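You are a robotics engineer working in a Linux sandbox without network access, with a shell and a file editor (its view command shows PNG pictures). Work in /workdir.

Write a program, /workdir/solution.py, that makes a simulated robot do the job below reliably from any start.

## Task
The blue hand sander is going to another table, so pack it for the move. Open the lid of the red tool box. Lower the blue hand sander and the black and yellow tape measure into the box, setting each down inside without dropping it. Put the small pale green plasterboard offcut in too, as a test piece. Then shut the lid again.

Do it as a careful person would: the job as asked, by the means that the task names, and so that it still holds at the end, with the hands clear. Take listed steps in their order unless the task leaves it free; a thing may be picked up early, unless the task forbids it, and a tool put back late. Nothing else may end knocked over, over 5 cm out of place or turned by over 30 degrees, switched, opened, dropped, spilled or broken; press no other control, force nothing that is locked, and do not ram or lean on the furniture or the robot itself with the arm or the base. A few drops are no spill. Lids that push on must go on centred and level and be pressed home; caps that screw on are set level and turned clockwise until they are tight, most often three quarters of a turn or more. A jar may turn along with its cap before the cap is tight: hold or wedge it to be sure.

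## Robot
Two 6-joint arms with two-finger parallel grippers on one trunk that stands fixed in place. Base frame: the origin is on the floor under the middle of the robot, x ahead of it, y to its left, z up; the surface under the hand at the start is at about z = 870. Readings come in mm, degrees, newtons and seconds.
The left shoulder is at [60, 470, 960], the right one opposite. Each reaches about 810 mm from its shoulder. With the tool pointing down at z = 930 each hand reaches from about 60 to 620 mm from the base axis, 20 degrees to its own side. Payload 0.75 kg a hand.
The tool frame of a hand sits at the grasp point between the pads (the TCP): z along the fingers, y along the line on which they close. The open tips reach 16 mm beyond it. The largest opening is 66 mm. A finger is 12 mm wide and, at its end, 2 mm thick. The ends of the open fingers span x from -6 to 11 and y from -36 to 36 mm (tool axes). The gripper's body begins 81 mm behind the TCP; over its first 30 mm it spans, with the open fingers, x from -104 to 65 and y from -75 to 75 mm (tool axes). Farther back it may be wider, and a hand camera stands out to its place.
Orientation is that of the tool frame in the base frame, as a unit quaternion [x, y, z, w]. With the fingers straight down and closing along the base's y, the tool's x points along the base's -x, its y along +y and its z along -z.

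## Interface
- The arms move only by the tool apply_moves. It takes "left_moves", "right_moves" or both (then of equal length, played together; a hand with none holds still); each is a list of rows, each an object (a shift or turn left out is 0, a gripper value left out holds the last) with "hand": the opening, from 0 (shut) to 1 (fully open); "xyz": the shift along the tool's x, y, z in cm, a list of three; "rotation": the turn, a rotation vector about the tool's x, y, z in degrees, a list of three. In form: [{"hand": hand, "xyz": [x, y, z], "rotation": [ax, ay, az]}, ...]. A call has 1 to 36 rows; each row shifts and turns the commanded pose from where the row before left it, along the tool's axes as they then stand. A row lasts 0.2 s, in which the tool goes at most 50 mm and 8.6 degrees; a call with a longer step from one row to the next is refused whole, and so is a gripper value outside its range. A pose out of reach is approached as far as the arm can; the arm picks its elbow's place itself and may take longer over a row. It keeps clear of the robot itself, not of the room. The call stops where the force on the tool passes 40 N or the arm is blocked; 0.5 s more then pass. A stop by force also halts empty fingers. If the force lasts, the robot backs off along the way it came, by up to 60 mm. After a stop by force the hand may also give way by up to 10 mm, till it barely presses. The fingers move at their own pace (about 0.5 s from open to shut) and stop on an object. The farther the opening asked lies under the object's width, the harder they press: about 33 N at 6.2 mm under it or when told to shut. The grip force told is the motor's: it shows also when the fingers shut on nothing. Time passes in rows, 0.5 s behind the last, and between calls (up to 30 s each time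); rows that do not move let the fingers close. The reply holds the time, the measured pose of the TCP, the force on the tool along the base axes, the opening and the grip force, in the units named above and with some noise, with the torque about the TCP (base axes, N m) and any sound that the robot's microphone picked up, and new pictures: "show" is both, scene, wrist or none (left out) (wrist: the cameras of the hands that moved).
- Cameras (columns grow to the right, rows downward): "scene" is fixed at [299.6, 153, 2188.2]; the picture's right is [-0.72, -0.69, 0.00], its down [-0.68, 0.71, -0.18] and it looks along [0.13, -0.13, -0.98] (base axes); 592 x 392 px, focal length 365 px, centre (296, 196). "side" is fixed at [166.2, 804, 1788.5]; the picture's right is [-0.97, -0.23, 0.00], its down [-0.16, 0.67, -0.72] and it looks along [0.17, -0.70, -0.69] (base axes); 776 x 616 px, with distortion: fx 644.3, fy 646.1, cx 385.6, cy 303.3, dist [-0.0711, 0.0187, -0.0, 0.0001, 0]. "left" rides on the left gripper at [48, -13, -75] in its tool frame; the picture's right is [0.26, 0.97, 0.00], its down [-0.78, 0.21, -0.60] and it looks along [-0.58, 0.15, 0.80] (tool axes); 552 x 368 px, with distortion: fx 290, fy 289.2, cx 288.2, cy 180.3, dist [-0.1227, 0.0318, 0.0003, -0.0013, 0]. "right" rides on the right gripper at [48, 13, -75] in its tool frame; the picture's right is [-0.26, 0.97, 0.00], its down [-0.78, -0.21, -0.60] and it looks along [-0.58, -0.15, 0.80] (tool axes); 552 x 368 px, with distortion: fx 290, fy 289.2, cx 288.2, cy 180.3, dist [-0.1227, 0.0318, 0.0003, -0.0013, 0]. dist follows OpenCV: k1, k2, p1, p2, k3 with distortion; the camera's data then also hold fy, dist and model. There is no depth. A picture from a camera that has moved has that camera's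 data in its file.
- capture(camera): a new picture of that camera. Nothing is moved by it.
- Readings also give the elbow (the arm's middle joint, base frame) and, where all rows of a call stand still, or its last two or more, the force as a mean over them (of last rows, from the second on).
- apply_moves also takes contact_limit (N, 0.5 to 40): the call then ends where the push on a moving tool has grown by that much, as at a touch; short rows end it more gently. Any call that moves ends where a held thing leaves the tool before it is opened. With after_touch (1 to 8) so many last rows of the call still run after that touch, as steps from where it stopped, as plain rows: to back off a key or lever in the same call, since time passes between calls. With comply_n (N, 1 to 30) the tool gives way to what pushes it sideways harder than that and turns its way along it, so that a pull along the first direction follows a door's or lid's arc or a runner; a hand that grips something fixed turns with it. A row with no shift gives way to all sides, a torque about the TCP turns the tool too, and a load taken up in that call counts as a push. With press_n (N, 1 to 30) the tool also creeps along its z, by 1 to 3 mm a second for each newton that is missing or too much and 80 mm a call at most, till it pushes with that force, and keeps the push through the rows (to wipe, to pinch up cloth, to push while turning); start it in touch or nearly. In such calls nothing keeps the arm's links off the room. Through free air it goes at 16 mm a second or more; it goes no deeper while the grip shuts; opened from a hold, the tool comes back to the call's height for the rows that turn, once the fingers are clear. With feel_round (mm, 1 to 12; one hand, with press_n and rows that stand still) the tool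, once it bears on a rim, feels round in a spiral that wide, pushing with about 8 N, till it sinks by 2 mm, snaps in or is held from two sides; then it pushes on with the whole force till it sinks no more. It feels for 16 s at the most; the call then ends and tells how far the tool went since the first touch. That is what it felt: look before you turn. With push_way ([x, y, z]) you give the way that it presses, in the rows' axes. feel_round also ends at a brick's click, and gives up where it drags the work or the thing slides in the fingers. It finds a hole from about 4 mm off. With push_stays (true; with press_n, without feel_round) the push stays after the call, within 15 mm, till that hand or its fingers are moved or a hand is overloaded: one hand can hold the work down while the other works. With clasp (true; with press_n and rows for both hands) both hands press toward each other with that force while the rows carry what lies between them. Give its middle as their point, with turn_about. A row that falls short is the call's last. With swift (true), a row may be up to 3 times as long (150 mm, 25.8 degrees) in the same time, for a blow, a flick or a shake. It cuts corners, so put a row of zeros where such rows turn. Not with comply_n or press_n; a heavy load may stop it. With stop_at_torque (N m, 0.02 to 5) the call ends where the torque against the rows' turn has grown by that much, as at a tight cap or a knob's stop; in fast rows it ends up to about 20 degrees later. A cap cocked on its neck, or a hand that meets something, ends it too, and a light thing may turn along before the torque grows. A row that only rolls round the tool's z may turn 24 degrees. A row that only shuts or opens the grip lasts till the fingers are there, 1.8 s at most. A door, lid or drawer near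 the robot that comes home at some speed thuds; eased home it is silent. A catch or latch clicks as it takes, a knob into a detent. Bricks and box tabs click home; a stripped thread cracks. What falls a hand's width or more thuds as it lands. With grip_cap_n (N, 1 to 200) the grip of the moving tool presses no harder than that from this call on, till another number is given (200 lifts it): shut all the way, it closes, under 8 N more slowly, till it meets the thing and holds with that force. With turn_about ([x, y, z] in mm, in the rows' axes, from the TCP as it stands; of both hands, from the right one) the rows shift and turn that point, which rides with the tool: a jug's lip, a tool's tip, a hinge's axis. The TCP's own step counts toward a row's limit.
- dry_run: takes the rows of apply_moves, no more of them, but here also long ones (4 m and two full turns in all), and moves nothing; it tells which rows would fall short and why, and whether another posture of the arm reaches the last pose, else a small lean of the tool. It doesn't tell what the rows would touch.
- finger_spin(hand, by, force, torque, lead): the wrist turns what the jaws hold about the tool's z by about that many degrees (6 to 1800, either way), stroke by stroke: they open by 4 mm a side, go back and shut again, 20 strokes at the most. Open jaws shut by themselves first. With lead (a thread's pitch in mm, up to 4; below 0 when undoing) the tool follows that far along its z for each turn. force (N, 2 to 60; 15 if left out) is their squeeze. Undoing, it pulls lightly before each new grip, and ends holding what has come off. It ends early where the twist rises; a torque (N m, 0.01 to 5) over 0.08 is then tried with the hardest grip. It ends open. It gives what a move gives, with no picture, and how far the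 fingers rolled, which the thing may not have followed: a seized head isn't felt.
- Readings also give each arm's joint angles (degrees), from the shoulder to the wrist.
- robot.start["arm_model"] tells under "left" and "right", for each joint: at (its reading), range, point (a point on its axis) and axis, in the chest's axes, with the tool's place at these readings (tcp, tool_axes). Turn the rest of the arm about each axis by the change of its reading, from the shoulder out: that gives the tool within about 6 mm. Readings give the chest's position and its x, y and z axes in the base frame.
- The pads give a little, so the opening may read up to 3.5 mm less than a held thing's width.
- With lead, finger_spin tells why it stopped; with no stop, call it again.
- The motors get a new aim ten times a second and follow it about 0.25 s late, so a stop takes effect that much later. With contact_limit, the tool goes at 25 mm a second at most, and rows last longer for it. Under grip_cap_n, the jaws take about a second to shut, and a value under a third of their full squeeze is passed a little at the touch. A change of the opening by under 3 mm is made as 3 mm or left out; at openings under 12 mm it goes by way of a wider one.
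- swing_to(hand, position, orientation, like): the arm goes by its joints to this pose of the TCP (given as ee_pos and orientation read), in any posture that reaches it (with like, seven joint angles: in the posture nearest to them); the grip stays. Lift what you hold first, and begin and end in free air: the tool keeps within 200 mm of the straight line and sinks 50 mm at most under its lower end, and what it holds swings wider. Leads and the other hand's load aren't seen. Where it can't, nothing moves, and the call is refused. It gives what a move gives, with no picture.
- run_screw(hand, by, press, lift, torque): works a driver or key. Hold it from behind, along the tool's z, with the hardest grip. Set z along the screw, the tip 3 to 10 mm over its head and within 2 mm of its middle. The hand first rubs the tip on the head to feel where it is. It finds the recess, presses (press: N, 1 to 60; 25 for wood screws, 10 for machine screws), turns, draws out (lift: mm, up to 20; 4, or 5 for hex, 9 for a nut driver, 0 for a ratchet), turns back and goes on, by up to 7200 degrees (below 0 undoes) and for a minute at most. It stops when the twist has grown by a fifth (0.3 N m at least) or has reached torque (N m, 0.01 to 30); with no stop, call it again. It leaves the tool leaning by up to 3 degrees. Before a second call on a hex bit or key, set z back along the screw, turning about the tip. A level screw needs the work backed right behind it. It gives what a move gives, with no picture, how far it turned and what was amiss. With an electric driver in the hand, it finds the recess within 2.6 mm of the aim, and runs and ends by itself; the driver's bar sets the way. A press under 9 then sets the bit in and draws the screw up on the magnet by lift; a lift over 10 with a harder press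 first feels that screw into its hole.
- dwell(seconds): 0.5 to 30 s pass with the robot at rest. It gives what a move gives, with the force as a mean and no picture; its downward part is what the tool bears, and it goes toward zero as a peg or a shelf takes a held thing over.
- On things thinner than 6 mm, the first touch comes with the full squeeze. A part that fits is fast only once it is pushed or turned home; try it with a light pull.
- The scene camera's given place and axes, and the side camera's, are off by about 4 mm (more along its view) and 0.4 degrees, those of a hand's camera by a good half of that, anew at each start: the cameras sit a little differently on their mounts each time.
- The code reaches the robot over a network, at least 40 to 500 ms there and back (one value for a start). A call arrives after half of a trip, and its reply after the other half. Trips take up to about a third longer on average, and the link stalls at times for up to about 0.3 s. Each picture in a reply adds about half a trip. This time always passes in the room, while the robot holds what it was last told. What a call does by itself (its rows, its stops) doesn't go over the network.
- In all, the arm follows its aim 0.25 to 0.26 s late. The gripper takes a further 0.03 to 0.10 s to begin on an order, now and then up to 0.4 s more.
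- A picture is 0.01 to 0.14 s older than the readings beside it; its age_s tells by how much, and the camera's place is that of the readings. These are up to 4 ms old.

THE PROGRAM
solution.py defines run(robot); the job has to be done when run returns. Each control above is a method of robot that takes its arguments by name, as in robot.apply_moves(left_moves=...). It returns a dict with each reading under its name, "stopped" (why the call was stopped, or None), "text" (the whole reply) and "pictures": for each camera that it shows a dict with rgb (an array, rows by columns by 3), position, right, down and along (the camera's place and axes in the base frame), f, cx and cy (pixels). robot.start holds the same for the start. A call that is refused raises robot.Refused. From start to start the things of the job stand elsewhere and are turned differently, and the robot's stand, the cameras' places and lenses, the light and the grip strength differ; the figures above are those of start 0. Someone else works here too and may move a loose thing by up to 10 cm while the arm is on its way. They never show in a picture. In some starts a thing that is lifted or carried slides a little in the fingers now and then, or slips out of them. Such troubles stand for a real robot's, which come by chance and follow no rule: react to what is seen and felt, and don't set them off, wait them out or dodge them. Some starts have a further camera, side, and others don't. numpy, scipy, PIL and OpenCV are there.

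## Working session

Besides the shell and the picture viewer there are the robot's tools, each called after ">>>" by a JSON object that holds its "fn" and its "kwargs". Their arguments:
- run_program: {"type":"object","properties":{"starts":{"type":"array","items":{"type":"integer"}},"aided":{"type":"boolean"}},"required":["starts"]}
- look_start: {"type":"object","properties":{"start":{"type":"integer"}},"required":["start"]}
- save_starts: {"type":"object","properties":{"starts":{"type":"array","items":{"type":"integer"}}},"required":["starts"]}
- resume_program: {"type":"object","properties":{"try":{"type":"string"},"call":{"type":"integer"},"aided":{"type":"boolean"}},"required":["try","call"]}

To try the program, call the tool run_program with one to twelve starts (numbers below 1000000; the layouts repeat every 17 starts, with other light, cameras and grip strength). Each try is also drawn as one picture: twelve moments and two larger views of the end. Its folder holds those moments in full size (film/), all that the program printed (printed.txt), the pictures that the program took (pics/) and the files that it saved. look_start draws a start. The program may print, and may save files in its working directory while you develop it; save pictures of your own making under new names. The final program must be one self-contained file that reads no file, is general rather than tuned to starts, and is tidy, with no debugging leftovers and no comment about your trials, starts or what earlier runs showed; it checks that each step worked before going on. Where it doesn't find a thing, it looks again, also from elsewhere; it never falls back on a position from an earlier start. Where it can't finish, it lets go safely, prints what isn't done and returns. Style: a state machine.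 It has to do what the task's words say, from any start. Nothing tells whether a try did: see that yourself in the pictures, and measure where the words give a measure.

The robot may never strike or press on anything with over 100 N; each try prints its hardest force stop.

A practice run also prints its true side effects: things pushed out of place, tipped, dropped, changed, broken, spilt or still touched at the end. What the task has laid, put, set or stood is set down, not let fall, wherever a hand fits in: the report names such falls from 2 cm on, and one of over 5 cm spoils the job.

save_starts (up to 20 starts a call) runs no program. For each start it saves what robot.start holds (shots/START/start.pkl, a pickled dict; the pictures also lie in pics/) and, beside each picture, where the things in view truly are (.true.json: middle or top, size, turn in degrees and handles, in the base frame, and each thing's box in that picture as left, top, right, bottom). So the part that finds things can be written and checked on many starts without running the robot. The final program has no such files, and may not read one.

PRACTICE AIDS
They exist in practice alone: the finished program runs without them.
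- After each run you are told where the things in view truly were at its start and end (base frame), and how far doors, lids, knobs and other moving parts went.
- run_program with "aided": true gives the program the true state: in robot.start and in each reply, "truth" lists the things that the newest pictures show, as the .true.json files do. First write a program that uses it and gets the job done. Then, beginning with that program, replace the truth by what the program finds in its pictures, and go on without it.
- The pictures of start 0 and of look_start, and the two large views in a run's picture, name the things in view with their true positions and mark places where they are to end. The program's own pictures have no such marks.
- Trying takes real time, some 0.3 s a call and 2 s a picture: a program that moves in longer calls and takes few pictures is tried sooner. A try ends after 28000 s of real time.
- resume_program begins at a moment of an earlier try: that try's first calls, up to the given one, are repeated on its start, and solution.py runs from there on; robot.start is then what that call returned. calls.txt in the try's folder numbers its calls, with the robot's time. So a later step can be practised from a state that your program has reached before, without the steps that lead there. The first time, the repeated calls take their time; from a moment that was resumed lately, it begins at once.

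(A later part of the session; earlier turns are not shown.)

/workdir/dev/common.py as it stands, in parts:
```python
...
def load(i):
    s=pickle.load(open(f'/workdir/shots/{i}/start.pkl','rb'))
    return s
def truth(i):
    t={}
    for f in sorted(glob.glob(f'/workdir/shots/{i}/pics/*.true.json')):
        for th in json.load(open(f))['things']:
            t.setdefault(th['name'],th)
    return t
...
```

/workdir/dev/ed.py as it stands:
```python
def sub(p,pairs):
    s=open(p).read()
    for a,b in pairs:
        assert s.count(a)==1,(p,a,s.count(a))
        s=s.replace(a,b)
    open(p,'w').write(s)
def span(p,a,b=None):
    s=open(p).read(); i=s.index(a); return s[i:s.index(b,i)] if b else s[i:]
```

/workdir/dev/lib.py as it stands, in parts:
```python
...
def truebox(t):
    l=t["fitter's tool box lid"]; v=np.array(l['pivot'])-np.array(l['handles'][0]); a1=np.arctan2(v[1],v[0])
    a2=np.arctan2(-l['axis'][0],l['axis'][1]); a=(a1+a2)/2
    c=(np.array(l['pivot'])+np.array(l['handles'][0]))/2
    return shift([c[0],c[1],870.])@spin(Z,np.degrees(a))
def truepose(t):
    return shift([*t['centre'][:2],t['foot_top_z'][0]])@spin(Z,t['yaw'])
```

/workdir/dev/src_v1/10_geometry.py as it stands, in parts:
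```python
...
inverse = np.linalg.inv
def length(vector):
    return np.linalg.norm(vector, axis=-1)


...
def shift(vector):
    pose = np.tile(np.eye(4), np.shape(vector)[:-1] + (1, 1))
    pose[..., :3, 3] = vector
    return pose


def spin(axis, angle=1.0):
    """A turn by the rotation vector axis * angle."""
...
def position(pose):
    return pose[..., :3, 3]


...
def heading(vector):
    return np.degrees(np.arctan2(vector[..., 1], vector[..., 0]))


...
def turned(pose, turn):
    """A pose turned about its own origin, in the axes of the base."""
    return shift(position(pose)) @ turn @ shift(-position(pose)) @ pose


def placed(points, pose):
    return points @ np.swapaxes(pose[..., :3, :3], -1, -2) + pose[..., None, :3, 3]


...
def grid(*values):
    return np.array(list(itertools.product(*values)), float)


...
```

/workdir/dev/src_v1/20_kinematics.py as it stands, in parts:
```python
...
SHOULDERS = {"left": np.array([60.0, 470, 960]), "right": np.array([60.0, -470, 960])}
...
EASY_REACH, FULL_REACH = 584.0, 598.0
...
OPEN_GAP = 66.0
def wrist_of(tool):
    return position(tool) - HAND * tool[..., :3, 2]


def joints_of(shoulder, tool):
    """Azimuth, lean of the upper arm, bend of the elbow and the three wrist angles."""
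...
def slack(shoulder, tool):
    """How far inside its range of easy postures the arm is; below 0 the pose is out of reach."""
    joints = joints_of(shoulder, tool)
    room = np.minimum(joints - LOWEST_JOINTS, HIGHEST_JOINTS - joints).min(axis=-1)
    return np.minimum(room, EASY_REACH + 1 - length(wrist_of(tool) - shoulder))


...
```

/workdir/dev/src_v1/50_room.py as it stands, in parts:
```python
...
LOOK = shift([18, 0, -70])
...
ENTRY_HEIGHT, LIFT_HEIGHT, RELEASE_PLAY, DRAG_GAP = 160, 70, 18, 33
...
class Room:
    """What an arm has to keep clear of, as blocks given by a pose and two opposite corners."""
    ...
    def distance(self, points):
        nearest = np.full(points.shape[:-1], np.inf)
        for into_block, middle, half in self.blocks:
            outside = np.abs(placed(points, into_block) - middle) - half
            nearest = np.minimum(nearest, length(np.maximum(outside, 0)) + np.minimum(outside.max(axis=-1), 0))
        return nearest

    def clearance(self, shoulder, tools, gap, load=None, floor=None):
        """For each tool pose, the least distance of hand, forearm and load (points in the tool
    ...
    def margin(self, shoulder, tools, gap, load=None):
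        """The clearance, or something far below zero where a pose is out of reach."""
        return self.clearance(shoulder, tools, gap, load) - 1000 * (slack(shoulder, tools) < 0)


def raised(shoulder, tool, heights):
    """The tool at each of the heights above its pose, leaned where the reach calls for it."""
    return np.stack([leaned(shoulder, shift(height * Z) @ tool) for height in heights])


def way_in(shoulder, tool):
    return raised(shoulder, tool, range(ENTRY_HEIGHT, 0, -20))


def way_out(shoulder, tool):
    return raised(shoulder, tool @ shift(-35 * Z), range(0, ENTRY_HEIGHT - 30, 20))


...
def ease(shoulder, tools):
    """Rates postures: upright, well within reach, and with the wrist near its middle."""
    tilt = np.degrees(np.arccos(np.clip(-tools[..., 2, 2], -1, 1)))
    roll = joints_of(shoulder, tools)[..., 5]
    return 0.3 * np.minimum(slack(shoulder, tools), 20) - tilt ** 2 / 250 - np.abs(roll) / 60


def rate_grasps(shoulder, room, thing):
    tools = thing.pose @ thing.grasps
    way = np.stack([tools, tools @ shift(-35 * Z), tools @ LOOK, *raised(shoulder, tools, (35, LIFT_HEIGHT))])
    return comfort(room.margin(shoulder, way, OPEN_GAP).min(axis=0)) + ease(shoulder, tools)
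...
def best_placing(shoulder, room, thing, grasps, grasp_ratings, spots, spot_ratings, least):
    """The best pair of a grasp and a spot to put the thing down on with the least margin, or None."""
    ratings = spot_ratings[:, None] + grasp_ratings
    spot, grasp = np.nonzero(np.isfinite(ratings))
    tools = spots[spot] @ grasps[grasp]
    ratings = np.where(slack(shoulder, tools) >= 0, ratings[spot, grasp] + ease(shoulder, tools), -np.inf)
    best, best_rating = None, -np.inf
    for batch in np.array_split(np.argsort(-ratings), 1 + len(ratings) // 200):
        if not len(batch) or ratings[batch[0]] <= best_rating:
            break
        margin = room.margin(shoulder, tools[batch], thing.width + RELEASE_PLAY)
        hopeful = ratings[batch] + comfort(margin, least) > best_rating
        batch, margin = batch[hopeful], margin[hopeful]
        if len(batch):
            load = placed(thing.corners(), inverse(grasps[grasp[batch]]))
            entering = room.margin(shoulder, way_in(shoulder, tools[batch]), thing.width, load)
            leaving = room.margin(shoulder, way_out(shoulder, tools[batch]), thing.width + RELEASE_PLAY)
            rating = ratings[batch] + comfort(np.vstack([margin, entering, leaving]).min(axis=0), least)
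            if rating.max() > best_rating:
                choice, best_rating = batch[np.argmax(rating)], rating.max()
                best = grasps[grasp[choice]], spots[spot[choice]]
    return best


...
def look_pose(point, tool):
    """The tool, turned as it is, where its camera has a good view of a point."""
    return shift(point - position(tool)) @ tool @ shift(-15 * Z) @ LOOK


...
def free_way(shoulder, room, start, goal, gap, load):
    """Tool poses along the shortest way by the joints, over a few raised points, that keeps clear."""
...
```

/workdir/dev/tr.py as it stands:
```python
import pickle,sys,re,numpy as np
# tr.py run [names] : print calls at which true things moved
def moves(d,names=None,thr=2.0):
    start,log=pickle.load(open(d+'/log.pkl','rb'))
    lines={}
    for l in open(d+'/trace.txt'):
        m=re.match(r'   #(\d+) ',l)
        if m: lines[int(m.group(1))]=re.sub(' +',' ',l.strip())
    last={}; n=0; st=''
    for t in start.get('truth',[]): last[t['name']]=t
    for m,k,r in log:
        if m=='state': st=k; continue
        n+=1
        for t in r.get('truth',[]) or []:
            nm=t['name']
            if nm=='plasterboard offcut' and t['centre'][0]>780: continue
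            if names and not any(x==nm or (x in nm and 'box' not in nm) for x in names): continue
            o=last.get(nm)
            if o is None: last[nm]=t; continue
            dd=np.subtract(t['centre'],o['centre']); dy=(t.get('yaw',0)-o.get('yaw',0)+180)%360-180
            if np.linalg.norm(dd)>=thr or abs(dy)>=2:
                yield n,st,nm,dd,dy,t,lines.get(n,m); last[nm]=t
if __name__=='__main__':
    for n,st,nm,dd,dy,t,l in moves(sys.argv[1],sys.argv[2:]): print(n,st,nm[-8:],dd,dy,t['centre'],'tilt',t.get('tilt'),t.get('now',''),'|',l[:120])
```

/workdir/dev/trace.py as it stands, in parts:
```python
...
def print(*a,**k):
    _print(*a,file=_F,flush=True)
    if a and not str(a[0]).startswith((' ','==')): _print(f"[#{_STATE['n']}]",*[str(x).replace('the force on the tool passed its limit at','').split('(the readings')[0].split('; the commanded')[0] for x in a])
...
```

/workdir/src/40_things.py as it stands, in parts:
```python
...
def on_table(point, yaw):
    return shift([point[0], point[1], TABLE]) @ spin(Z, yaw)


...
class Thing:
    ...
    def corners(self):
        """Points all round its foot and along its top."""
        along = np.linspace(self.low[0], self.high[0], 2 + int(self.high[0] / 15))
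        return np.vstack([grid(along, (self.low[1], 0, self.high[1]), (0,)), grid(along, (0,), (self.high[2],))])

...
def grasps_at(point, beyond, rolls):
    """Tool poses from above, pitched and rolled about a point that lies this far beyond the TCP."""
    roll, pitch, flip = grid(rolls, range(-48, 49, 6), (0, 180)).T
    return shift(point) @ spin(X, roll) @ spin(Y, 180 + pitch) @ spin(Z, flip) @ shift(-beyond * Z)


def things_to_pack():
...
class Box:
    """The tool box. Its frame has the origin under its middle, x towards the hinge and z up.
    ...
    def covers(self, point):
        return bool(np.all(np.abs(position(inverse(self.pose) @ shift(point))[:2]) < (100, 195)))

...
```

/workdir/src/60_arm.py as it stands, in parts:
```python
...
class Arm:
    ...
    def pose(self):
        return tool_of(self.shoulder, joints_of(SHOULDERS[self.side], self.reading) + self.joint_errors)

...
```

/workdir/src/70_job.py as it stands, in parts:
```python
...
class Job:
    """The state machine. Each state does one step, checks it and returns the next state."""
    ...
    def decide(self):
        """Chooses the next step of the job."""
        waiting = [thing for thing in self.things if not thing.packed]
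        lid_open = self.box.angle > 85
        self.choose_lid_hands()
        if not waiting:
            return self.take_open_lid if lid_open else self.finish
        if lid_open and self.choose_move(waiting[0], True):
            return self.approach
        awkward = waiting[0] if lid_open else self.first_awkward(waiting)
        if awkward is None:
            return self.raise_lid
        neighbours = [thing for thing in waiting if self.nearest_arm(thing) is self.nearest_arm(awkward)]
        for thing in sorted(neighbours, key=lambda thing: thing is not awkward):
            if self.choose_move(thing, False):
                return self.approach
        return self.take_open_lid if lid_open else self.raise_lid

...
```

```bash
cd /workdir/dev && cat > p4.py <<'E'
from lib import *
things=things_to_pack(); t=things[1]; t.pose=on_table((288,-337),23)
sh=SHOULDERS['right']
for ang in (0,105):
    room=Room(Box(on_table((370,-89),1),ang),[])
    tools=t.pose@t.grasps
    way=np.stack([tools, tools @ shift(-35 * Z), tools @ LOOK, *raised(sh, tools, (35, LIFT_HEIGHT))])
    c=room.clearance(sh,way,OPEN_GAP); s=slack(sh,way); J=joints_of(sh,tools)
    for k,(r,p,f) in enumerate(grid((0,), range(-48, 49, 6), (0, 180))):
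        if s[0,k]>-10: print(ang,p,f,'clear',c[:,k].round(),'slack',s[:,k].round(),J[k].round())
E
python3 p4.py; grep -v '^   #' ../runs/014_start24/trace.txt | head -40
```

```text
0 -48.0 0.0 clear [ 9. 22. 56.  8.  6.] slack [-1.  2.  1.  5. 13.] [ 40. -22. 152. -78.  13.  89.]
0 -48.0 180.0 clear [ 6. 20. 30.  5.  5.] slack [-1.  2.  7.  5. 13.] [ 40. -22. 152. -78.  13. -91.]
0 -42.0 0.0 clear [ 7. 20. 53.  6.  6.] slack [ 1.  7.  6. 11. 17.] [ 38. -21. 148. -41.  15.  51.]
0 -42.0 180.0 clear [ 4. 18. 24.  3.  5.] slack [ 1.  7. 12. 11.  7.] [  38.  -21.  148.  -41.   15. -129.]
0 -36.0 0.0 clear [ 5. 18. 49.  4.  6.] slack [ 7. 12. 11. 16. 21.] [ 36. -19. 144. -22.  21.  31.]
0 -36.0 180.0 clear [ 1. 16. 19.  1.  4.] slack [7. 7. 4. 4. 0.] [  36.  -19.  144.  -22.   21. -149.]
0 -30.0 0.0 clear [ 1. 17. 44.  1.  4.] slack [14. 17. 16. 20. 25.] [ 35. -17. 140. -13.  28.  21.]
0 -30.0 180.0 clear [-4. 12. 14. -1. -1.] slack [ 1. -0. -2. -2. -4.] [  35.  -17.  140.  -13.   28. -159.]
0 -24.0 0.0 clear [-3.  9. 39. -2. -0.] slack [19. 22. 21. 24. 29.] [ 34. -14. 136.  -8.  35.  16.]
0 -24.0 180.0 clear [-6.  4.  4. -3. -3.] slack [-4. -5. -6. -6. -7.] [  34.  -14.  136.   -8.   35. -164.]
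0 -18.0 0.0 clear [-6.  1. 31. -4. -3.] slack [24. 26. 27. 28. 33.] [ 33. -11. 131.  -4.  42.  12.]
0 -18.0 180.0 clear [-8. -2. -4. -5. -5.] slack [-8. -8. -9. -8. -9.] [  33.  -11.  131.   -4.   42. -168.]
0 -12.0 0.0 clear [-8. -4. 19. -5. -5.] slack [28. 31. 32. 32. 37.] [ 32.  -7. 127.  -2.  48.  10.]
0 -12.0 180.0 clear [-10.  -5.  -9.  -8.  -8.] slack [-10. -10. -11. -10. -11.] [  32.   -7.  127.   -2.   48. -170.]
0 -6.0 0.0 clear [-12.  -8.   7. -12.  -7.] slack [32. 36. 37. 36. 41.] [ 31.  -3. 123.  -1.  54.   8.]
0 0.0 0.0 clear [-22. -18.  -2. -18.  -9.] slack [36. 40. 42. 40. 45.] [ 30.   1. 119.  -0.  60.   7.]
0 6.0 0.0 clear [-28. -20.  -7. -20. -11.] slack [40. 45. 39. 44. 40.] [ 30.   5. 115.   1.  66.   6.]
0 12.0 0.0 clear [-25. -23. -12. -23. -13.] slack [44. 41. 34. 41. 34.] [ 29.   9. 111.   1.  72.   6.]
0 18.0 0.0 clear [-29. -29. -16. -27. -15.] slack [42. 35. 28. 36. 29.] [ 29.  13. 107.   2.  78.   5.]
0 24.0 0.0 clear [-28. -35. -21. -32. -19.] slack [37. 30. 23. 30. 24.] [ 29.  17. 104.   2.  83.   5.]
0 30.0 0.0 clear [-32. -41. -29. -37. -28.] slack [31. 25. 18. 25. 19.] [ 28.  21. 100.   3.  89.   4.]
0 36.0 0.0 clear [-30. -37. -44. -39. -34.] slack [26. 20. 12. 20. 14.] [28. 25. 97.  3. 94.  4.]
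0 42.0 0.0 clear [-33. -38. -48. -36. -36.] slack [21. 14.  7. 15.  9.] [28. 29. 94.  3. 99.  4.]
0 48.0 0.0 clear [-38. -40. -45. -41. -37.] slack [16. 10.  2. 10.  4.] [ 28.  33.  91.   4. 104.   4.]
105 -48.0 0.0 clear [ 9. 22. 56.  8.  6.] slack [-1.  2.  1.  5. 13.] [ 40. -22. 152. -78.  13.  89.]
105 -48.0 180.0 clear [ 6. 20. 30.  5.  5.] slack [-1.  2.  7.  5. 13.] [ 40. -22. 152. -78.  13. -91.]
105 -42.0 0.0 clear [ 7. 20. 53.  6.  6.] slack [ 1.  7.  6. 11. 17.] [ 38. -21. 148. -41.  15.  51.]
105 -42.0 180.0 clear [ 4. 18. 24.  3.  5.] slack [ 1.  7. 12. 11.  7.] [  38.  -21.  148.  -41.   15. -129.]
105 -36.0 0.0 clear [ 5. 18. 49.  4.  6.] slack [ 7. 12. 11. 16. 21.] [ 36. -19. 144. -22.  21.  31.]
105 -36.0 180.0 clear [ 1. 16. 19.  1.  5.] slack [7. 7. 4. 4. 0.] [  36.  -19.  144.  -22.   21. -149.]
105 -30.0 0.0 clear [ 1. 17. 44.  1.  6.] slack [14. 17. 16. 20. 25.] [ 35. -17. 140. -13.  28.  21.]
105 -30.0 180.0 clear [-4. 12. 14. -1.  4.] slack [ 1. -0. -2. -2. -4.] [  35.  -17.  140.  -13.   28. -159.]
105 -24.0 0.0 clear [-3.  9. 39. -2.  5.] slack [19. 22. 21. 24. 29.] [ 34. -14. 136.  -8.  35.  16.]
105 -24.0 180.0 clear [-6.  4.  9. -2.  4.] slack [-4. -5. -6. -6. -7.] [  34.  -14.  136.   -8.   35. -164.]
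105 -18.0 0.0 clear [-6.  1. 32. -4.  5.] slack [24. 26. 27. 28. 33.] [ 33. -11. 131.  -4.  42.  12.]
105 -18.0 180.0 clear [-8. -2.  5. -3.  4.] slack [-8. -8. -9. -8. -9.] [  33.  -11.  131.   -4.   42. -168.]
105 -12.0 0.0 clear [-8. -4. 24. -5.  5.] slack [28. 31. 32. 32. 37.] [ 32.  -7. 127.  -2.  48.  10.]
105 -12.0 180.0 clear [-10.  -4.   2.  -4.   3.] slack [-10. -10. -11. -10. -11.] [  32.   -7.  127.   -2.   48. -170.]
105 -6.0 0.0 clear [-10.  -5.  17.  -5.   4.] slack [32. 36. 37. 36. 41.] [ 31.  -3. 123.  -1.  54.   8.]
105 0.0 0.0 clear [-13.  -7.  12.  -7.   4.] slack [36. 40. 42. 40. 45.] [ 30.   1. 119.  -0.  60.   7.]
105 6.0 0.0 clear [-15.  -9.   8.  -8.   4.] slack [40. 45. 39. 44. 40.] [ 30.   5. 115.   1.  66.   6.]
105 12.0 0.0 clear [-15. -11.   5. -11.   3.] slack [44. 41. 34. 41. 34.] [ 29.   9. 111.   1.  72.   6.]
105 18.0 0.0 clear [-14. -11.   1. -12.   3.] slack [42. 35. 28. 36. 29.] [ 29.  13. 107.   2.  78.   5.]
105 24.0 0.0 clear [-26. -13.  -2. -11.   3.] slack [37. 30. 23. 30. 24.] [ 29.  17. 104.   2.  83.   5.]
105 30.0 0.0 clear [-32. -12.  -5.  -9.   1.] slack [31. 25. 18. 25. 19.] [ 28.  21. 100.   3.  89.   4.]
105 36.0 0.0 clear [-30. -21.  -8. -19.  -1.] slack [26. 20. 12. 20. 14.] [28. 25. 97.  3. 94.  4.]
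105 42.0 0.0 clear [-30. -19. -10. -27.  -3.] slack [21. 14.  7. 15.  9.] [28. 29. 94.  3. 99.  4.]
105 48.0 0.0 clear [-29. -18. -17. -27. -14.] slack [16. 10.  2. 10.  4.] [ 28.  33.  91.   4. 104.   4.]
== survey #0
  #1 box True [370. -89. 870.] 0.8 0 q0.99 m118 x[-1.7 -0.4  0.   0.   0.  -0.4  0.9]
   hand sander True [357. 291. 870.] 44.6 False
   tape measure True [ 288. -337.  870.] 22.8 False
   plasterboard offcut True [ 647. -457.  870.] 27.5 False
== calibrate #1
  calibrated left [-5.5  2.1 -3.6] [-0.   0.   0.   3.9  1.9 -0.7] q0.87 m169 x[ -3.7 -33.9  18.5  -4.4   3.7   5.1   0. ]
  calibrated right [-6.7 12.1 -3.4] [ 0.   0.   0.   0.  -1.2  0.3] q0.88 m172 x[ -1.5 -19.5  -1.1  -0.9   0.8   0.3   0. ]
== decide #7
  no move for tape measure False
  move plasterboard offcut False tilt 12 joints [ -2.  57.  40.   6.  72. -31.] spot [ 470. -460.  870.] 0.0
== approach #7
  #9 sight 4.000717725403671 [ 644. -458.  872.] 27.6 q0.88 m122 x[-3.6 -1.1  1.9 -1.2  1.3  0.1]
== pick #9
  #11 sight 1.3394729157711716 [ 644. -457.  871.] 27.4 q0.93 m115 x[ 0.1  0.6 -1.1 -0.7  1.  -0.1]
== carry #23
  #24 box True [370. -89. 870.] 0.8 0 q0.99 m118 x[-0.2 -0.1  0.   0.   0.  -0.   1. ]
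== set_down #25
== survey #37
  #39 box True [370. -89. 870.] 0.8 0 q0.99 m117 x[-0.2 -0.2  0.   0.  -0.   0.   1.1]
   hand sander True [357. 292. 870.] 44.8 False
   tape measure True [ 288. -337.  870.] 22.8 False
   plasterboard offcut False [ 470. -460.  870.] 0.0 False
   plasterboard offcut True [ 471. -473.  870.] -0.8 False
== decide #40
  no move for tape measure False
  move plasterboard offcut False tilt 0 joints [-2. 30. 87.  0. 63. -1.] spot [ 410. -490.  870.] 0.0
== approach #40
  #42 sight 12.397289969833286 [ 466. -462.  868.] -0.0 q0.90 m133 x[-5.4 11.  -2.2  0.   1.7  0.8]
  #44 sight 0.8043711677516134 [ 466. -462.  868.] 0.0 q0.94 m115 x[-0.2  0.6  0.6 -0.   1.   0. ]
== pick #44
  #46 sight 0.5796099933441617 [ 466. -461.  868.] 0.1 q0.95 m124 x[ 0.1  0.5 -0.2  0.2  0.9  0.1]
== carry #58
  #59 box True [370. -89. 870.] 0.8 0 q0.99 m118 x[0.2 0.2 0.1 0.  0.  0.  0. ]
== set_down #60
== survey #73
  #75 box True [370. -89. 870.] 0.7 0 q0.99 m118 x[0.2 0.2 0.1 0.  0.  0.  0. ]
   hand sander True [357. 291. 870.] 44.6 False
   tape measure True [ 289. -338.  870.] 27.5 False
   plasterboard offcut True [ 414. -487.  870.] -1.4 False
```

```bash
cd /workdir/dev && cat > mc.py <<'E'
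# mc.py MODE N [seeds] : offline rehearsal of Job.decide. MODE: lay (17 layouts + noise), mov (+ one thing moved), rnd (random layouts), rmov
import os; os.environ['OMP_NUM_THREADS']='1'; os.environ['OPENBLAS_NUM_THREADS']='1'
from lib import *
import time,multiprocessing as mp,collections
START=load(0)
class R:
    start=START
    class Refused(Exception): pass
def gap(box,things,t,pose):
    room=Room(Box(box.pose,0),[(o.pose,lo,hi) for o in things if o is not t and o.pose is not None and not o.packed for lo,hi in o.blocks])
    if box.covers(position(pose)): return -1
    return room.distance(placed(t.corners(),pose)).min()
def setup(mode,seed):
    g=np.random.default_rng(seed); j=Job(R); j.bare=lambda p:np.zeros(p.shape[:-2])
    for a in j.arms: a.calibrated=True; a.shoulder=a.shoulder+g.normal(0,5,3)
    if mode in('lay','mov'):
        tr=truth(seed%17); b=truebox(tr); j.box=Box(shift([*g.normal(0,3,2),0])@turned(b,spin(Z,g.normal(0,.5))),0)
        for t in j.things:
            p=truepose(tr[t.name]); t.pose=on_table(position(p)[:2]+g.normal(0,3,2),heading(p[:3,0])+g.normal(0,3))
    else:
        j.box=Box(on_table((g.uniform(360,472),g.uniform(-120,48)),g.uniform(-20,20)),0)
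        for t,(xs,ys) in zip(j.things,(((355,505),(205,425)),((290,555),(-497,-298)),((590,726),(-497,-280)))):
            while True:
                t.pose=on_table((g.uniform(*xs),g.uniform(*ys)),g.uniform(0,360))
                if gap(j.box,j.things,t,t.pose)>22: break
    return g,j
def one(a):
    mode,seed,verbose=a
    g,j=setup(mode,seed); log=[]; ms=[]; t0=time.time()
    txt=f"box {position(j.box.pose)[:2].round()} {heading(j.box.pose[:3,0]):.0f} "+' '.join(f"{position(t.pose)[:2].round()} {heading(t.pose[:3,0]):.0f}" for t in j.things)
    victim=j.things[g.integers(3)] if 'mov' in mode else None; delay=g.integers(2) if victim and victim.flat else 0
    res='LOOP'
    for step in range(30):
        try: s=j.decide().__name__
        except Setback as e: log.append('setback'); continue
        if s=='finish': res='ok'; break
        if s=='give_up': res='GIVEUP'; break
        if s in('raise_lid','take_open_lid'):
            j.box=Box(shift([*g.normal(0,4,2),0])@turned(j.box.pose,spin(Z,g.normal(0,.7))) if not any(t.packed for t in j.things) else j.box.pose,105 if s=='raise_lid' else 0); log.append('open' if s=='raise_lid' else 'shut'); continue
        t,arm=j.thing,j.arm; k=t.name.split()[-1][0].replace('m','t')
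        if t is victim and (delay==0 or j.into_box):
            victim=None
            for _ in range(100):
                p=shift(spin(Z,g.uniform(0,360))[:3,0]*g.uniform(50,100))@turned(t.pose,spin(Z,g.uniform(-10,10)))
                if gap(j.box,j.things,t,p)>25 and position(p)[0]>290 and position(p)[0]<760: break
            t.pose=p; log.append(f'MOVED{k}{position(p)[:2].round().astype(int)}'); continue
        if t is victim: delay-=1
        tool=t.pose@j.grasp
        look=tool@LOOK if j.pull is None else look_pose(position(t.pose),tool)
        if free_way(arm.shoulder,j.room(arm),arm.home,look,66,None) is None: log.append('NOWAY1')
        if j.pull is not None:
            t.pose=shift(j.pull*(1-22/length(j.pull)))@turned(t.pose,spin(Z,g.uniform(-15,15))); log.append(f'drag{k}{length(j.pull):.0f}'); t.shifts+=getattr(j,'DRAG_COUNTS',0); continue
        room=j.room(arm,t); m1=room.margin(arm.shoulder,tool,OPEN_GAP)
        hold=t.held(j.grasp) if hasattr(t,'held') else j.grasp
        end=j.spot@hold; m2=room.margin(arm.shoulder,end,t.width+RELEASE_PLAY); ms+=[m1,m2]
        if free_way(arm.shoulder,room,raised(arm.shoulder,tool,(LIFT_HEIGHT,))[0],way_in(arm.shoulder,end)[0 if j.into_box else -3],t.width,placed(t.corners(),inverse(hold))) is None: log.append('NOWAY2')
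        t.pose,t.packed=j.spot,j.into_box; t.shifts+=1
        if not j.into_box: t.pose=shift([*g.normal(0,3,2),0])@t.pose
        if free_way(arm.shoulder,j.room(arm),way_out(arm.shoulder,end)[-1 if j.into_box else 2],arm.home,66,None) is None: log.append('NOWAY3')
        log.append(f"{'P' if j.into_box else 'stage'}{k}({m1:.0f},{m2:.0f})")
    if res=='ok' and any('NOWAY' in l for l in log): res='noway'
    return seed,res,min(ms or [0]),log,txt,time.time()-t0
if __name__=='__main__':
    mode=sys.argv[1]; seeds=eval(sys.argv[2]); seeds=range(seeds) if isinstance(seeds,int) else seeds
    with mp.Pool(2) as P: Rs=P.map(one,[(mode,s,0) for s in seeds],1)
    for seed,res,m,log,txt,dt in Rs:
        if res!='ok' or len(Rs)<=20 or len(log)>9: print(seed,res,txt,' '.join(log[:14]))
    print(collections.Counter(r[1] for r in Rs),'margins',np.percentile([r[2] for r in Rs],[0,5,25,50]).round(),'time',np.mean([r[5] for r in Rs]).round(1))
    print(collections.Counter(l[:6] if l.startswith('stage') else l[:4] for r in Rs if r[1]=='ok' for l in r[3] if l[0] not in 'PM'))
E
time python3 mc.py lay 17
```

```text
0 ok box [468. -20.] -19 [458. 328.] -107 [ 436. -433.] -117 [ 653. -444.] -30 open Ps(80,18) Pt(91,23) Po(78,16) shut
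1 ok box [447.  42.] 5 [463. 420.] 144 [ 536. -342.] 74 [ 645. -345.] -107 stageo(26,51) open Ps(86,18) Pt(74,22) Po(85,17) shut
2 ok box [418. -44.] -1 [388. 274.] 172 [ 501. -338.] 58 [ 617. -371.] 141 open Ps(53,18) Pt(34,20) Po(26,22) shut
3 ok box [413.   9.] 8 [459. 329.] -175 [ 334. -371.] -75 [ 671. -338.] -69 drago100 open Ps(34,18) Pt(91,20) Po(66,21) shut
4 ok box [410. -89.] 3 [392. 344.] -16 [ 384. -454.] -158 [ 631. -313.] -104 stageo(38,60) open Ps(117,18) Pt(91,22) Po(89,22) shut
5 ok box [437. -93.] 11 [422. 278.] 135 [ 539. -361.] -40 [ 660. -301.] -1 drago40 drago60 stageo(16,89) open Ps(107,18) Pt(37,20) Po(89,22) shut
6 ok box [471. -66.] 0 [444. 226.] -19 [ 439. -453.] -85 [ 643. -324.] -2 drago120 open Ps(42,18) Pt(84,22) Po(61,21) shut
7 ok box [373. -96.] 0 [357. 278.] 46 [ 293. -351.] 26 [ 652. -472.] 26 open Ps(102,18) Pt(8,23) Po(78,16) shut
8 ok box [399.   2.] 10 [399. 403.] -62 [ 496. -394.] -20 [ 656. -355.] -42 stageo(47,51) open Ps(109,18) Pt(91,23) Po(89,22) shut
9 ok box [ 372. -118.] -15 [385. 205.] -168 [ 326. -487.] -90 [ 599. -313.] 81 stageo(38,74) open Ps(61,18) Pt(81,22) Po(89,22) shut
10 ok box [440. -41.] -11 [499. 282.] -52 [ 399. -341.] 52 [ 648. -440.] 69 stageo(60,60) open Ps(88,18) Pt(48,22) Po(89,22) shut
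11 ok box [395. -76.] -1 [448. 266.] -109 [ 311. -413.] 25 [ 645. -339.] -131 open Ps(81,18) Pt(76,22) Po(37,16) shut
12 ok box [414.  40.] 6 [478. 380.] -118 [ 432. -367.] -117 [ 619. -279.] -141 open Ps(71,18) Pt(91,20) Po(82,21) shut
13 ok box [367. -42.] 6 [435. 290.] 37 [ 551. -416.] -107 [ 723. -359.] 153 stageo(36,36) open Ps(43,18) Pt(99,22) Po(89,22) shut
14 ok box [386. -14.] -7 [477. 335.] -95 [ 502. -383.] -118 [ 665. -497.] 117 stageo(42,42) open Ps(77,18) Pt(76,22) Po(89,22) shut
15 ok box [375.   3.] -11 [472. 330.] 73 [ 358. -300.] -162 [ 596. -332.] -173 open Ps(51,18) Pt(39,20) Po(77,13) shut
16 ok box [466. -74.] 2 [501. 276.] 14 [ 390. -462.] 2 [ 721. -456.] -63 drago140 open Ps(73,21) Pt(99,20) Po(89,22) shut
Counter({'ok': 17}) margins [ 8. 12. 16. 18.] time 14.0
Counter({'open': 17, 'shut': 17, 'stageo': 8, 'drag': 5})
real	2m2.921s
user	3m5.966s
sys	0m44.033s
```

```bash
cd /workdir/dev && python3 - <<'E'
import cProfile,pstats,sys
sys.path.insert(0,'.')
import mc
cProfile.runctx("[mc.one(('lay',s,0)) for s in (5,7)]",globals(),locals(),'/tmp/prof')
pstats.Stats('/tmp/prof').sort_stats('cumtime').print_stats(22)
E
```

```text
Sun Dec 27 07:19:27 2026    /tmp/prof

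         1266758 function calls (1266722 primitive calls) in 33.295 seconds

   Ordered by: cumulative time
   List reduced from 350 to 22 due to restriction <22>

   ncalls  tottime  percall  cumtime  percall filename:lineno(function)
        1    0.000    0.000   33.295   33.295 {built-in method builtins.exec}
        1    0.000    0.000   33.294   33.294 <string>:1(<module>)
        2    0.004    0.002   33.294   16.647 /workdir/dev/mc.py:27(one)
       15    0.000    0.000   31.692    2.113 /workdir/src/70_job.py:266(decide)
       24    0.011    0.000   31.049    1.294 /workdir/src/70_job.py:193(plan_placing)
       24    2.756    0.115   25.308    1.055 /workdir/src/50_room.py:101(best_placing)
        5    0.001    0.000   20.956    4.191 /workdir/src/70_job.py:205(first_awkward)
     4402    6.274    0.001   17.976    0.004 /workdir/src/20_kinematics.py:15(joints_of)
      754    0.791    0.001   14.336    0.019 /workdir/src/20_kinematics.py:37(slack)
       50    0.198    0.004   12.118    0.242 /workdir/src/50_room.py:71(ease)
        9    0.000    0.000   10.592    1.177 /workdir/src/70_job.py:219(choose_move)
      408    1.829    0.004    8.336    0.020 /workdir/src/50_room.py:25(distance)
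    12896    5.124    0.000    7.996    0.001 /workdir/src/10_geometry.py:35(spin)
    32272    6.494    0.000    6.494    0.000 {method 'reduce' of 'numpy.ufunc' objects}
       21    0.026    0.001    4.860    0.231 /workdir/src/50_room.py:84(spots_in_box)
      382    0.059    0.000    3.974    0.010 /workdir/src/50_room.py:32(clearance)
      219    0.006    0.000    3.698    0.017 /workdir/src/50_room.py:48(margin)
    16855    0.042    0.000    3.417    0.000 /workdir/src/10_geometry.py:21(length)
     9002    0.016    0.000    3.289    0.000 {method 'max' of 'numpy.ndarray' objects}
    18013    0.712    0.000    2.714    0.000 /workdir/src/10_geometry.py:29(shift)
```

```bash
cd /workdir/dev && python3 - <<'E'
from ed import *
sub('/workdir/src/50_room.py',[
('''    """Rates postures: upright, well within reach, and with the wrist near its middle."""
    tilt = np.degrees(np.arccos(np.clip(-tools[..., 2, 2], -1, 1)))
    roll = joints_of(shoulder, tools)[..., 5]
    return 0.3 * np.minimum(slack(shoulder, tools), 20) - tilt ** 2 / 250 - np.abs(roll) / 60
''','''    """Rates postures: upright, well within reach, and with the wrist near its middle."""
    ratings = np.full(len(tools), -np.inf)
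    near = length(wrist_of(tools) - shoulder) <= EASY_REACH
    if near.any():
        tilt = np.degrees(np.arccos(np.clip(-tools[near, 2, 2], -1, 1)))
        room, roll = slack(shoulder, tools[near]), joints_of(shoulder, tools[near])[:, 5]
        ratings[near] = np.where(room < 0, -np.inf, 0.3 * np.minimum(room, 20) - tilt ** 2 / 250 - np.abs(roll) / 60)
    return ratings
'''),
('''    ratings = np.where(slack(shoulder, tools) >= 0, ratings[spot, grasp] + ease(shoulder, tools), -np.inf)
''','''    ratings = ratings[spot, grasp] + ease(shoulder, tools)
''')])
E
time timeout 570 python3 mc.py rmov 70
```

```text
2 LOOP box [ 381. -111.] -9 [454. 329.] 54 [ 394. -460.] 125 [ 660. -304.] -81 MOVEDo[ 725 -337] staget(77,94) staget(96,89) staget(88,94) staget(93,89) staget(88,94) staget(91,89) staget(90,94) staget(89,89) staget(92,94) staget(90,89) staget(85,94) staget(89,89) staget(93,94)
6 LOOP box [436. -99.] -18 [483. 207.] -8 [ 345. -328.] 156 [ 675. -470.] 67 stageo(22,22) stageo(80,80) stageo(80,80) stageo(80,80) stageo(80,80) stageo(80,80) stageo(80,80) stageo(80,80) stageo(80,80) stageo(80,80) stageo(80,80) stageo(80,80) stageo(80,80) stageo(80,80)
27 LOOP box [361. -87.] -8 [497. 294.] 65 [ 518. -316.] 109 [ 638. -333.] 97 drago140 open Ps(117,18) MOVEDt[ 590 -256] stageo(80,78) stageo(80,80) stageo(80,78) stageo(80,80) stageo(78,78) stageo(76,80) stageo(80,78) stageo(78,80) stageo(80,78) stageo(73,80)
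28 LOOP box [458.  40.] 1 [368. 367.] 172 [ 368. -304.] -5 [ 712. -289.] 31 MOVEDo[ 758 -230] staget(65,111) staget(111,111) staget(111,111) staget(111,111) staget(111,111) staget(111,111) staget(111,111) staget(111,111) staget(111,111) staget(111,111) staget(111,111) staget(111,111) staget(111,111)
30 ok box [ 397. -102.] -4 [444. 260.] -128 [ 529. -419.] 172 [ 694. -364.] -92 drago60 drago40 drago80 stageo(31,85) open MOVEDs[499 233] Ps(106,18) Pt(25,22) Po(89,22) shut
42 LOOP box [445.  12.] -15 [452. 386.] 160 [ 350. -387.] 23 [ 703. -360.] -87 MOVEDo[ 728 -291] staget(111,111) staget(111,111) staget(111,111) staget(111,111) staget(111,111) staget(111,111) staget(111,111) staget(111,111) staget(111,111) staget(111,111) staget(111,111) staget(111,111) staget(111,111)
Counter({'ok': 65, 'LOOP': 5}) margins [ 9. 15. 18. 18.] time 13.0
Counter({'open': 65, 'shut': 65, 'stageo': 34, 'drag': 21, 'staget': 4})
real	7m38.774s
user	13m7.849s
sys	1m27.793s
```

```bash
cd /workdir/dev && cat > moved2.py <<'E'
import pickle,sys,glob,numpy as np
from tr import moves
for d in sorted(glob.glob(sys.argv[1])):
    try: ms=list(moves(d,['hand sander','tape measure','plasterboard offcut'],30))
    except Exception as e: continue
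    for n,st,nm,dd,dy,t,l in ms:
        if st in('approach','pick','survey','decide','calibrate','raise_lid','prop_lid','swing_open','recover') and np.hypot(*dd[:2])>30 and abs(dd[2])<8 and t['centre'][2]<915 and np.hypot(*dd[:2])<115:
            c=np.array(t['centre']); sh=np.array([60,470*np.sign(c[1])])
            print(d[-14:],n,st,nm[-7:],c[:2]-dd[:2],'->',c[:2],round(np.hypot(*dd[:2])),'yaw',dy,'r',round(np.linalg.norm(c[:2]-dd[:2]-sh)),round(np.linalg.norm(c[:2]-sh)))
E
python3 moved2.py '../runs/01[1-4]*' | head -60
```

```text
uns/012_start1 114 approach  sander [462. 420.] -> [394. 433.] 69 yaw -1.0 r 405 336
ns/012_start14 83 pick  sander [480. 327.] -> [384. 311.] 97 yaw -2.0 r 444 361
ns/014_start21 88 approach  sander [391. 343.] -> [386. 313.] 30 yaw -1.0 r 355 362
ns/014_start21 89 approach  sander [386. 313.] -> [376. 252.] 62 yaw 0.0 r 362 384
ns/014_start22 159 approach  sander [417. 277.] -> [433. 312.] 38 yaw 4.0 r 406 405
ns/014_start32 108 pick  offcut [ 592. -334.] -> [ 574. -399.] 67 yaw 7.0 r 549 519
```

```bash
cd /workdir/dev && cat > p5.py <<'E'
from mc import *
def G(points,rolls,yaws):
    out=[]
    for p in points:
        for y in yaws: out.append(shift(p)@spin(Z,y)@grasps_at((0,0,0),6,rolls))
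    return np.concatenate(out)
opts={'base':(G([(0,0,41)],(0,),(0,)),66),'gap52':(G([(0,0,41)],(0,),(0,)),52),'high':(G([(0,0,49)],(0,),(0,)),66),
 'roll10':(G([(0,0,41)],(-10,0,10),(0,)),66),'roll15':(G([(0,0,41)],(-15,0,15),(0,)),66),'roll22':(G([(0,0,41)],(-22,0,22),(0,)),66),'yaw15':(G([(0,0,41)],(0,),(-15,0,15)),66),
 'roll10 gap56':(G([(0,0,41)],(-10,0,10),(0,)),56),'roll15 gap56':(G([(0,0,41)],(-15,0,15),(0,)),56),'roll15 gap56 high':(G([(0,0,47)],(-15,0,15),(0,)),56)}
sh=SHOULDERS['right']; res={k:[] for k in opts}; gaps=[]
cases=[setup('lay',s)[1] for s in range(7,17*8,17)]+[setup('lay',s)[1] for s in range(17)]+[setup('rnd',s)[1] for s in range(300)]
for j in cases:
    t=j.things[1]; gaps.append(gap(j.box,j.things[:1],t,t.pose))
    for k,(g,op) in opts.items():
        tools=t.pose@g; best=-99
        way=np.stack([tools, tools @ shift(-35 * Z), tools @ LOOK, *raised(sh, tools, (35, LIFT_HEIGHT))])
        for ang in (0,105): best=max(best,Room(Box(j.box.pose,ang),[]).margin(sh,way,op).min(axis=0).max())
        res[k].append(best)
print('gap to box',np.round(gaps[:25]))
for k,v in res.items():
    v=np.array(v); print(f'{k:20s}',v[:8].round(),'layouts',np.sort(v[8:25])[:3].round(),'rnd <5',(v[25:]<5).sum(),'<10',(v[25:]<10).sum(),'<15',(v[25:]<15).sum())
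E
time python3 p5.py
```

```text
gap to box [ 25.  14.  18.  21.  19.  21.  22.  19. 163. 153.  54. 129. 138.  46. 151.  25. 176. 132.  65. 109. 169. 156. 124.  71. 168.]
base                 [11.  7.  1.  9. 12.  1.  4.  5.] layouts [11. 39. 55.] rnd <5 2 <10 3 <15 5
gap52                [16. 12.  7. 14. 16.  7.  9. 10.] layouts [16. 41. 55.] rnd <5 1 <10 3 <15 3
high                 [14.  7.  5. 11. 11.  5.  6.  7.] layouts [14. 40. 59.] rnd <5 2 <10 4 <15 5
roll10               [16.  7.  7. 11. 12.  8.  9.  8.] layouts [16. 54. 63.] rnd <5 1 <10 1 <15 3
roll15               [16.  8.  8. 12. 12.  9. 10.  9.] layouts [16. 54. 64.] rnd <5 1 <10 1 <15 2
roll22               [17.  9.  9. 13. 13. 10. 11. 10.] layouts [17. 55. 65.] rnd <5 0 <10 1 <15 2
yaw15                [20. 13. 12. 16. 17. 12. 14. 13.] layouts [20. 58. 66.] rnd <5 1 <10 1 <15 2
roll10 gap56         [20. 11. 12. 16. 16. 13. 14. 13.] layouts [20. 57. 68.] rnd <5 1 <10 1 <15 2
roll15 gap56         [20. 12. 12. 16. 16. 13. 14. 13.] layouts [20. 57. 68.] rnd <5 0 <10 1 <15 1
roll15 gap56 high    [20. 12. 12. 16. 16. 13. 14. 13.] layouts [20. 57. 68.] rnd <5 0 <10 1 <15 1
real	1m34.948s
user	1m24.232s
sys	0m10.680s
```

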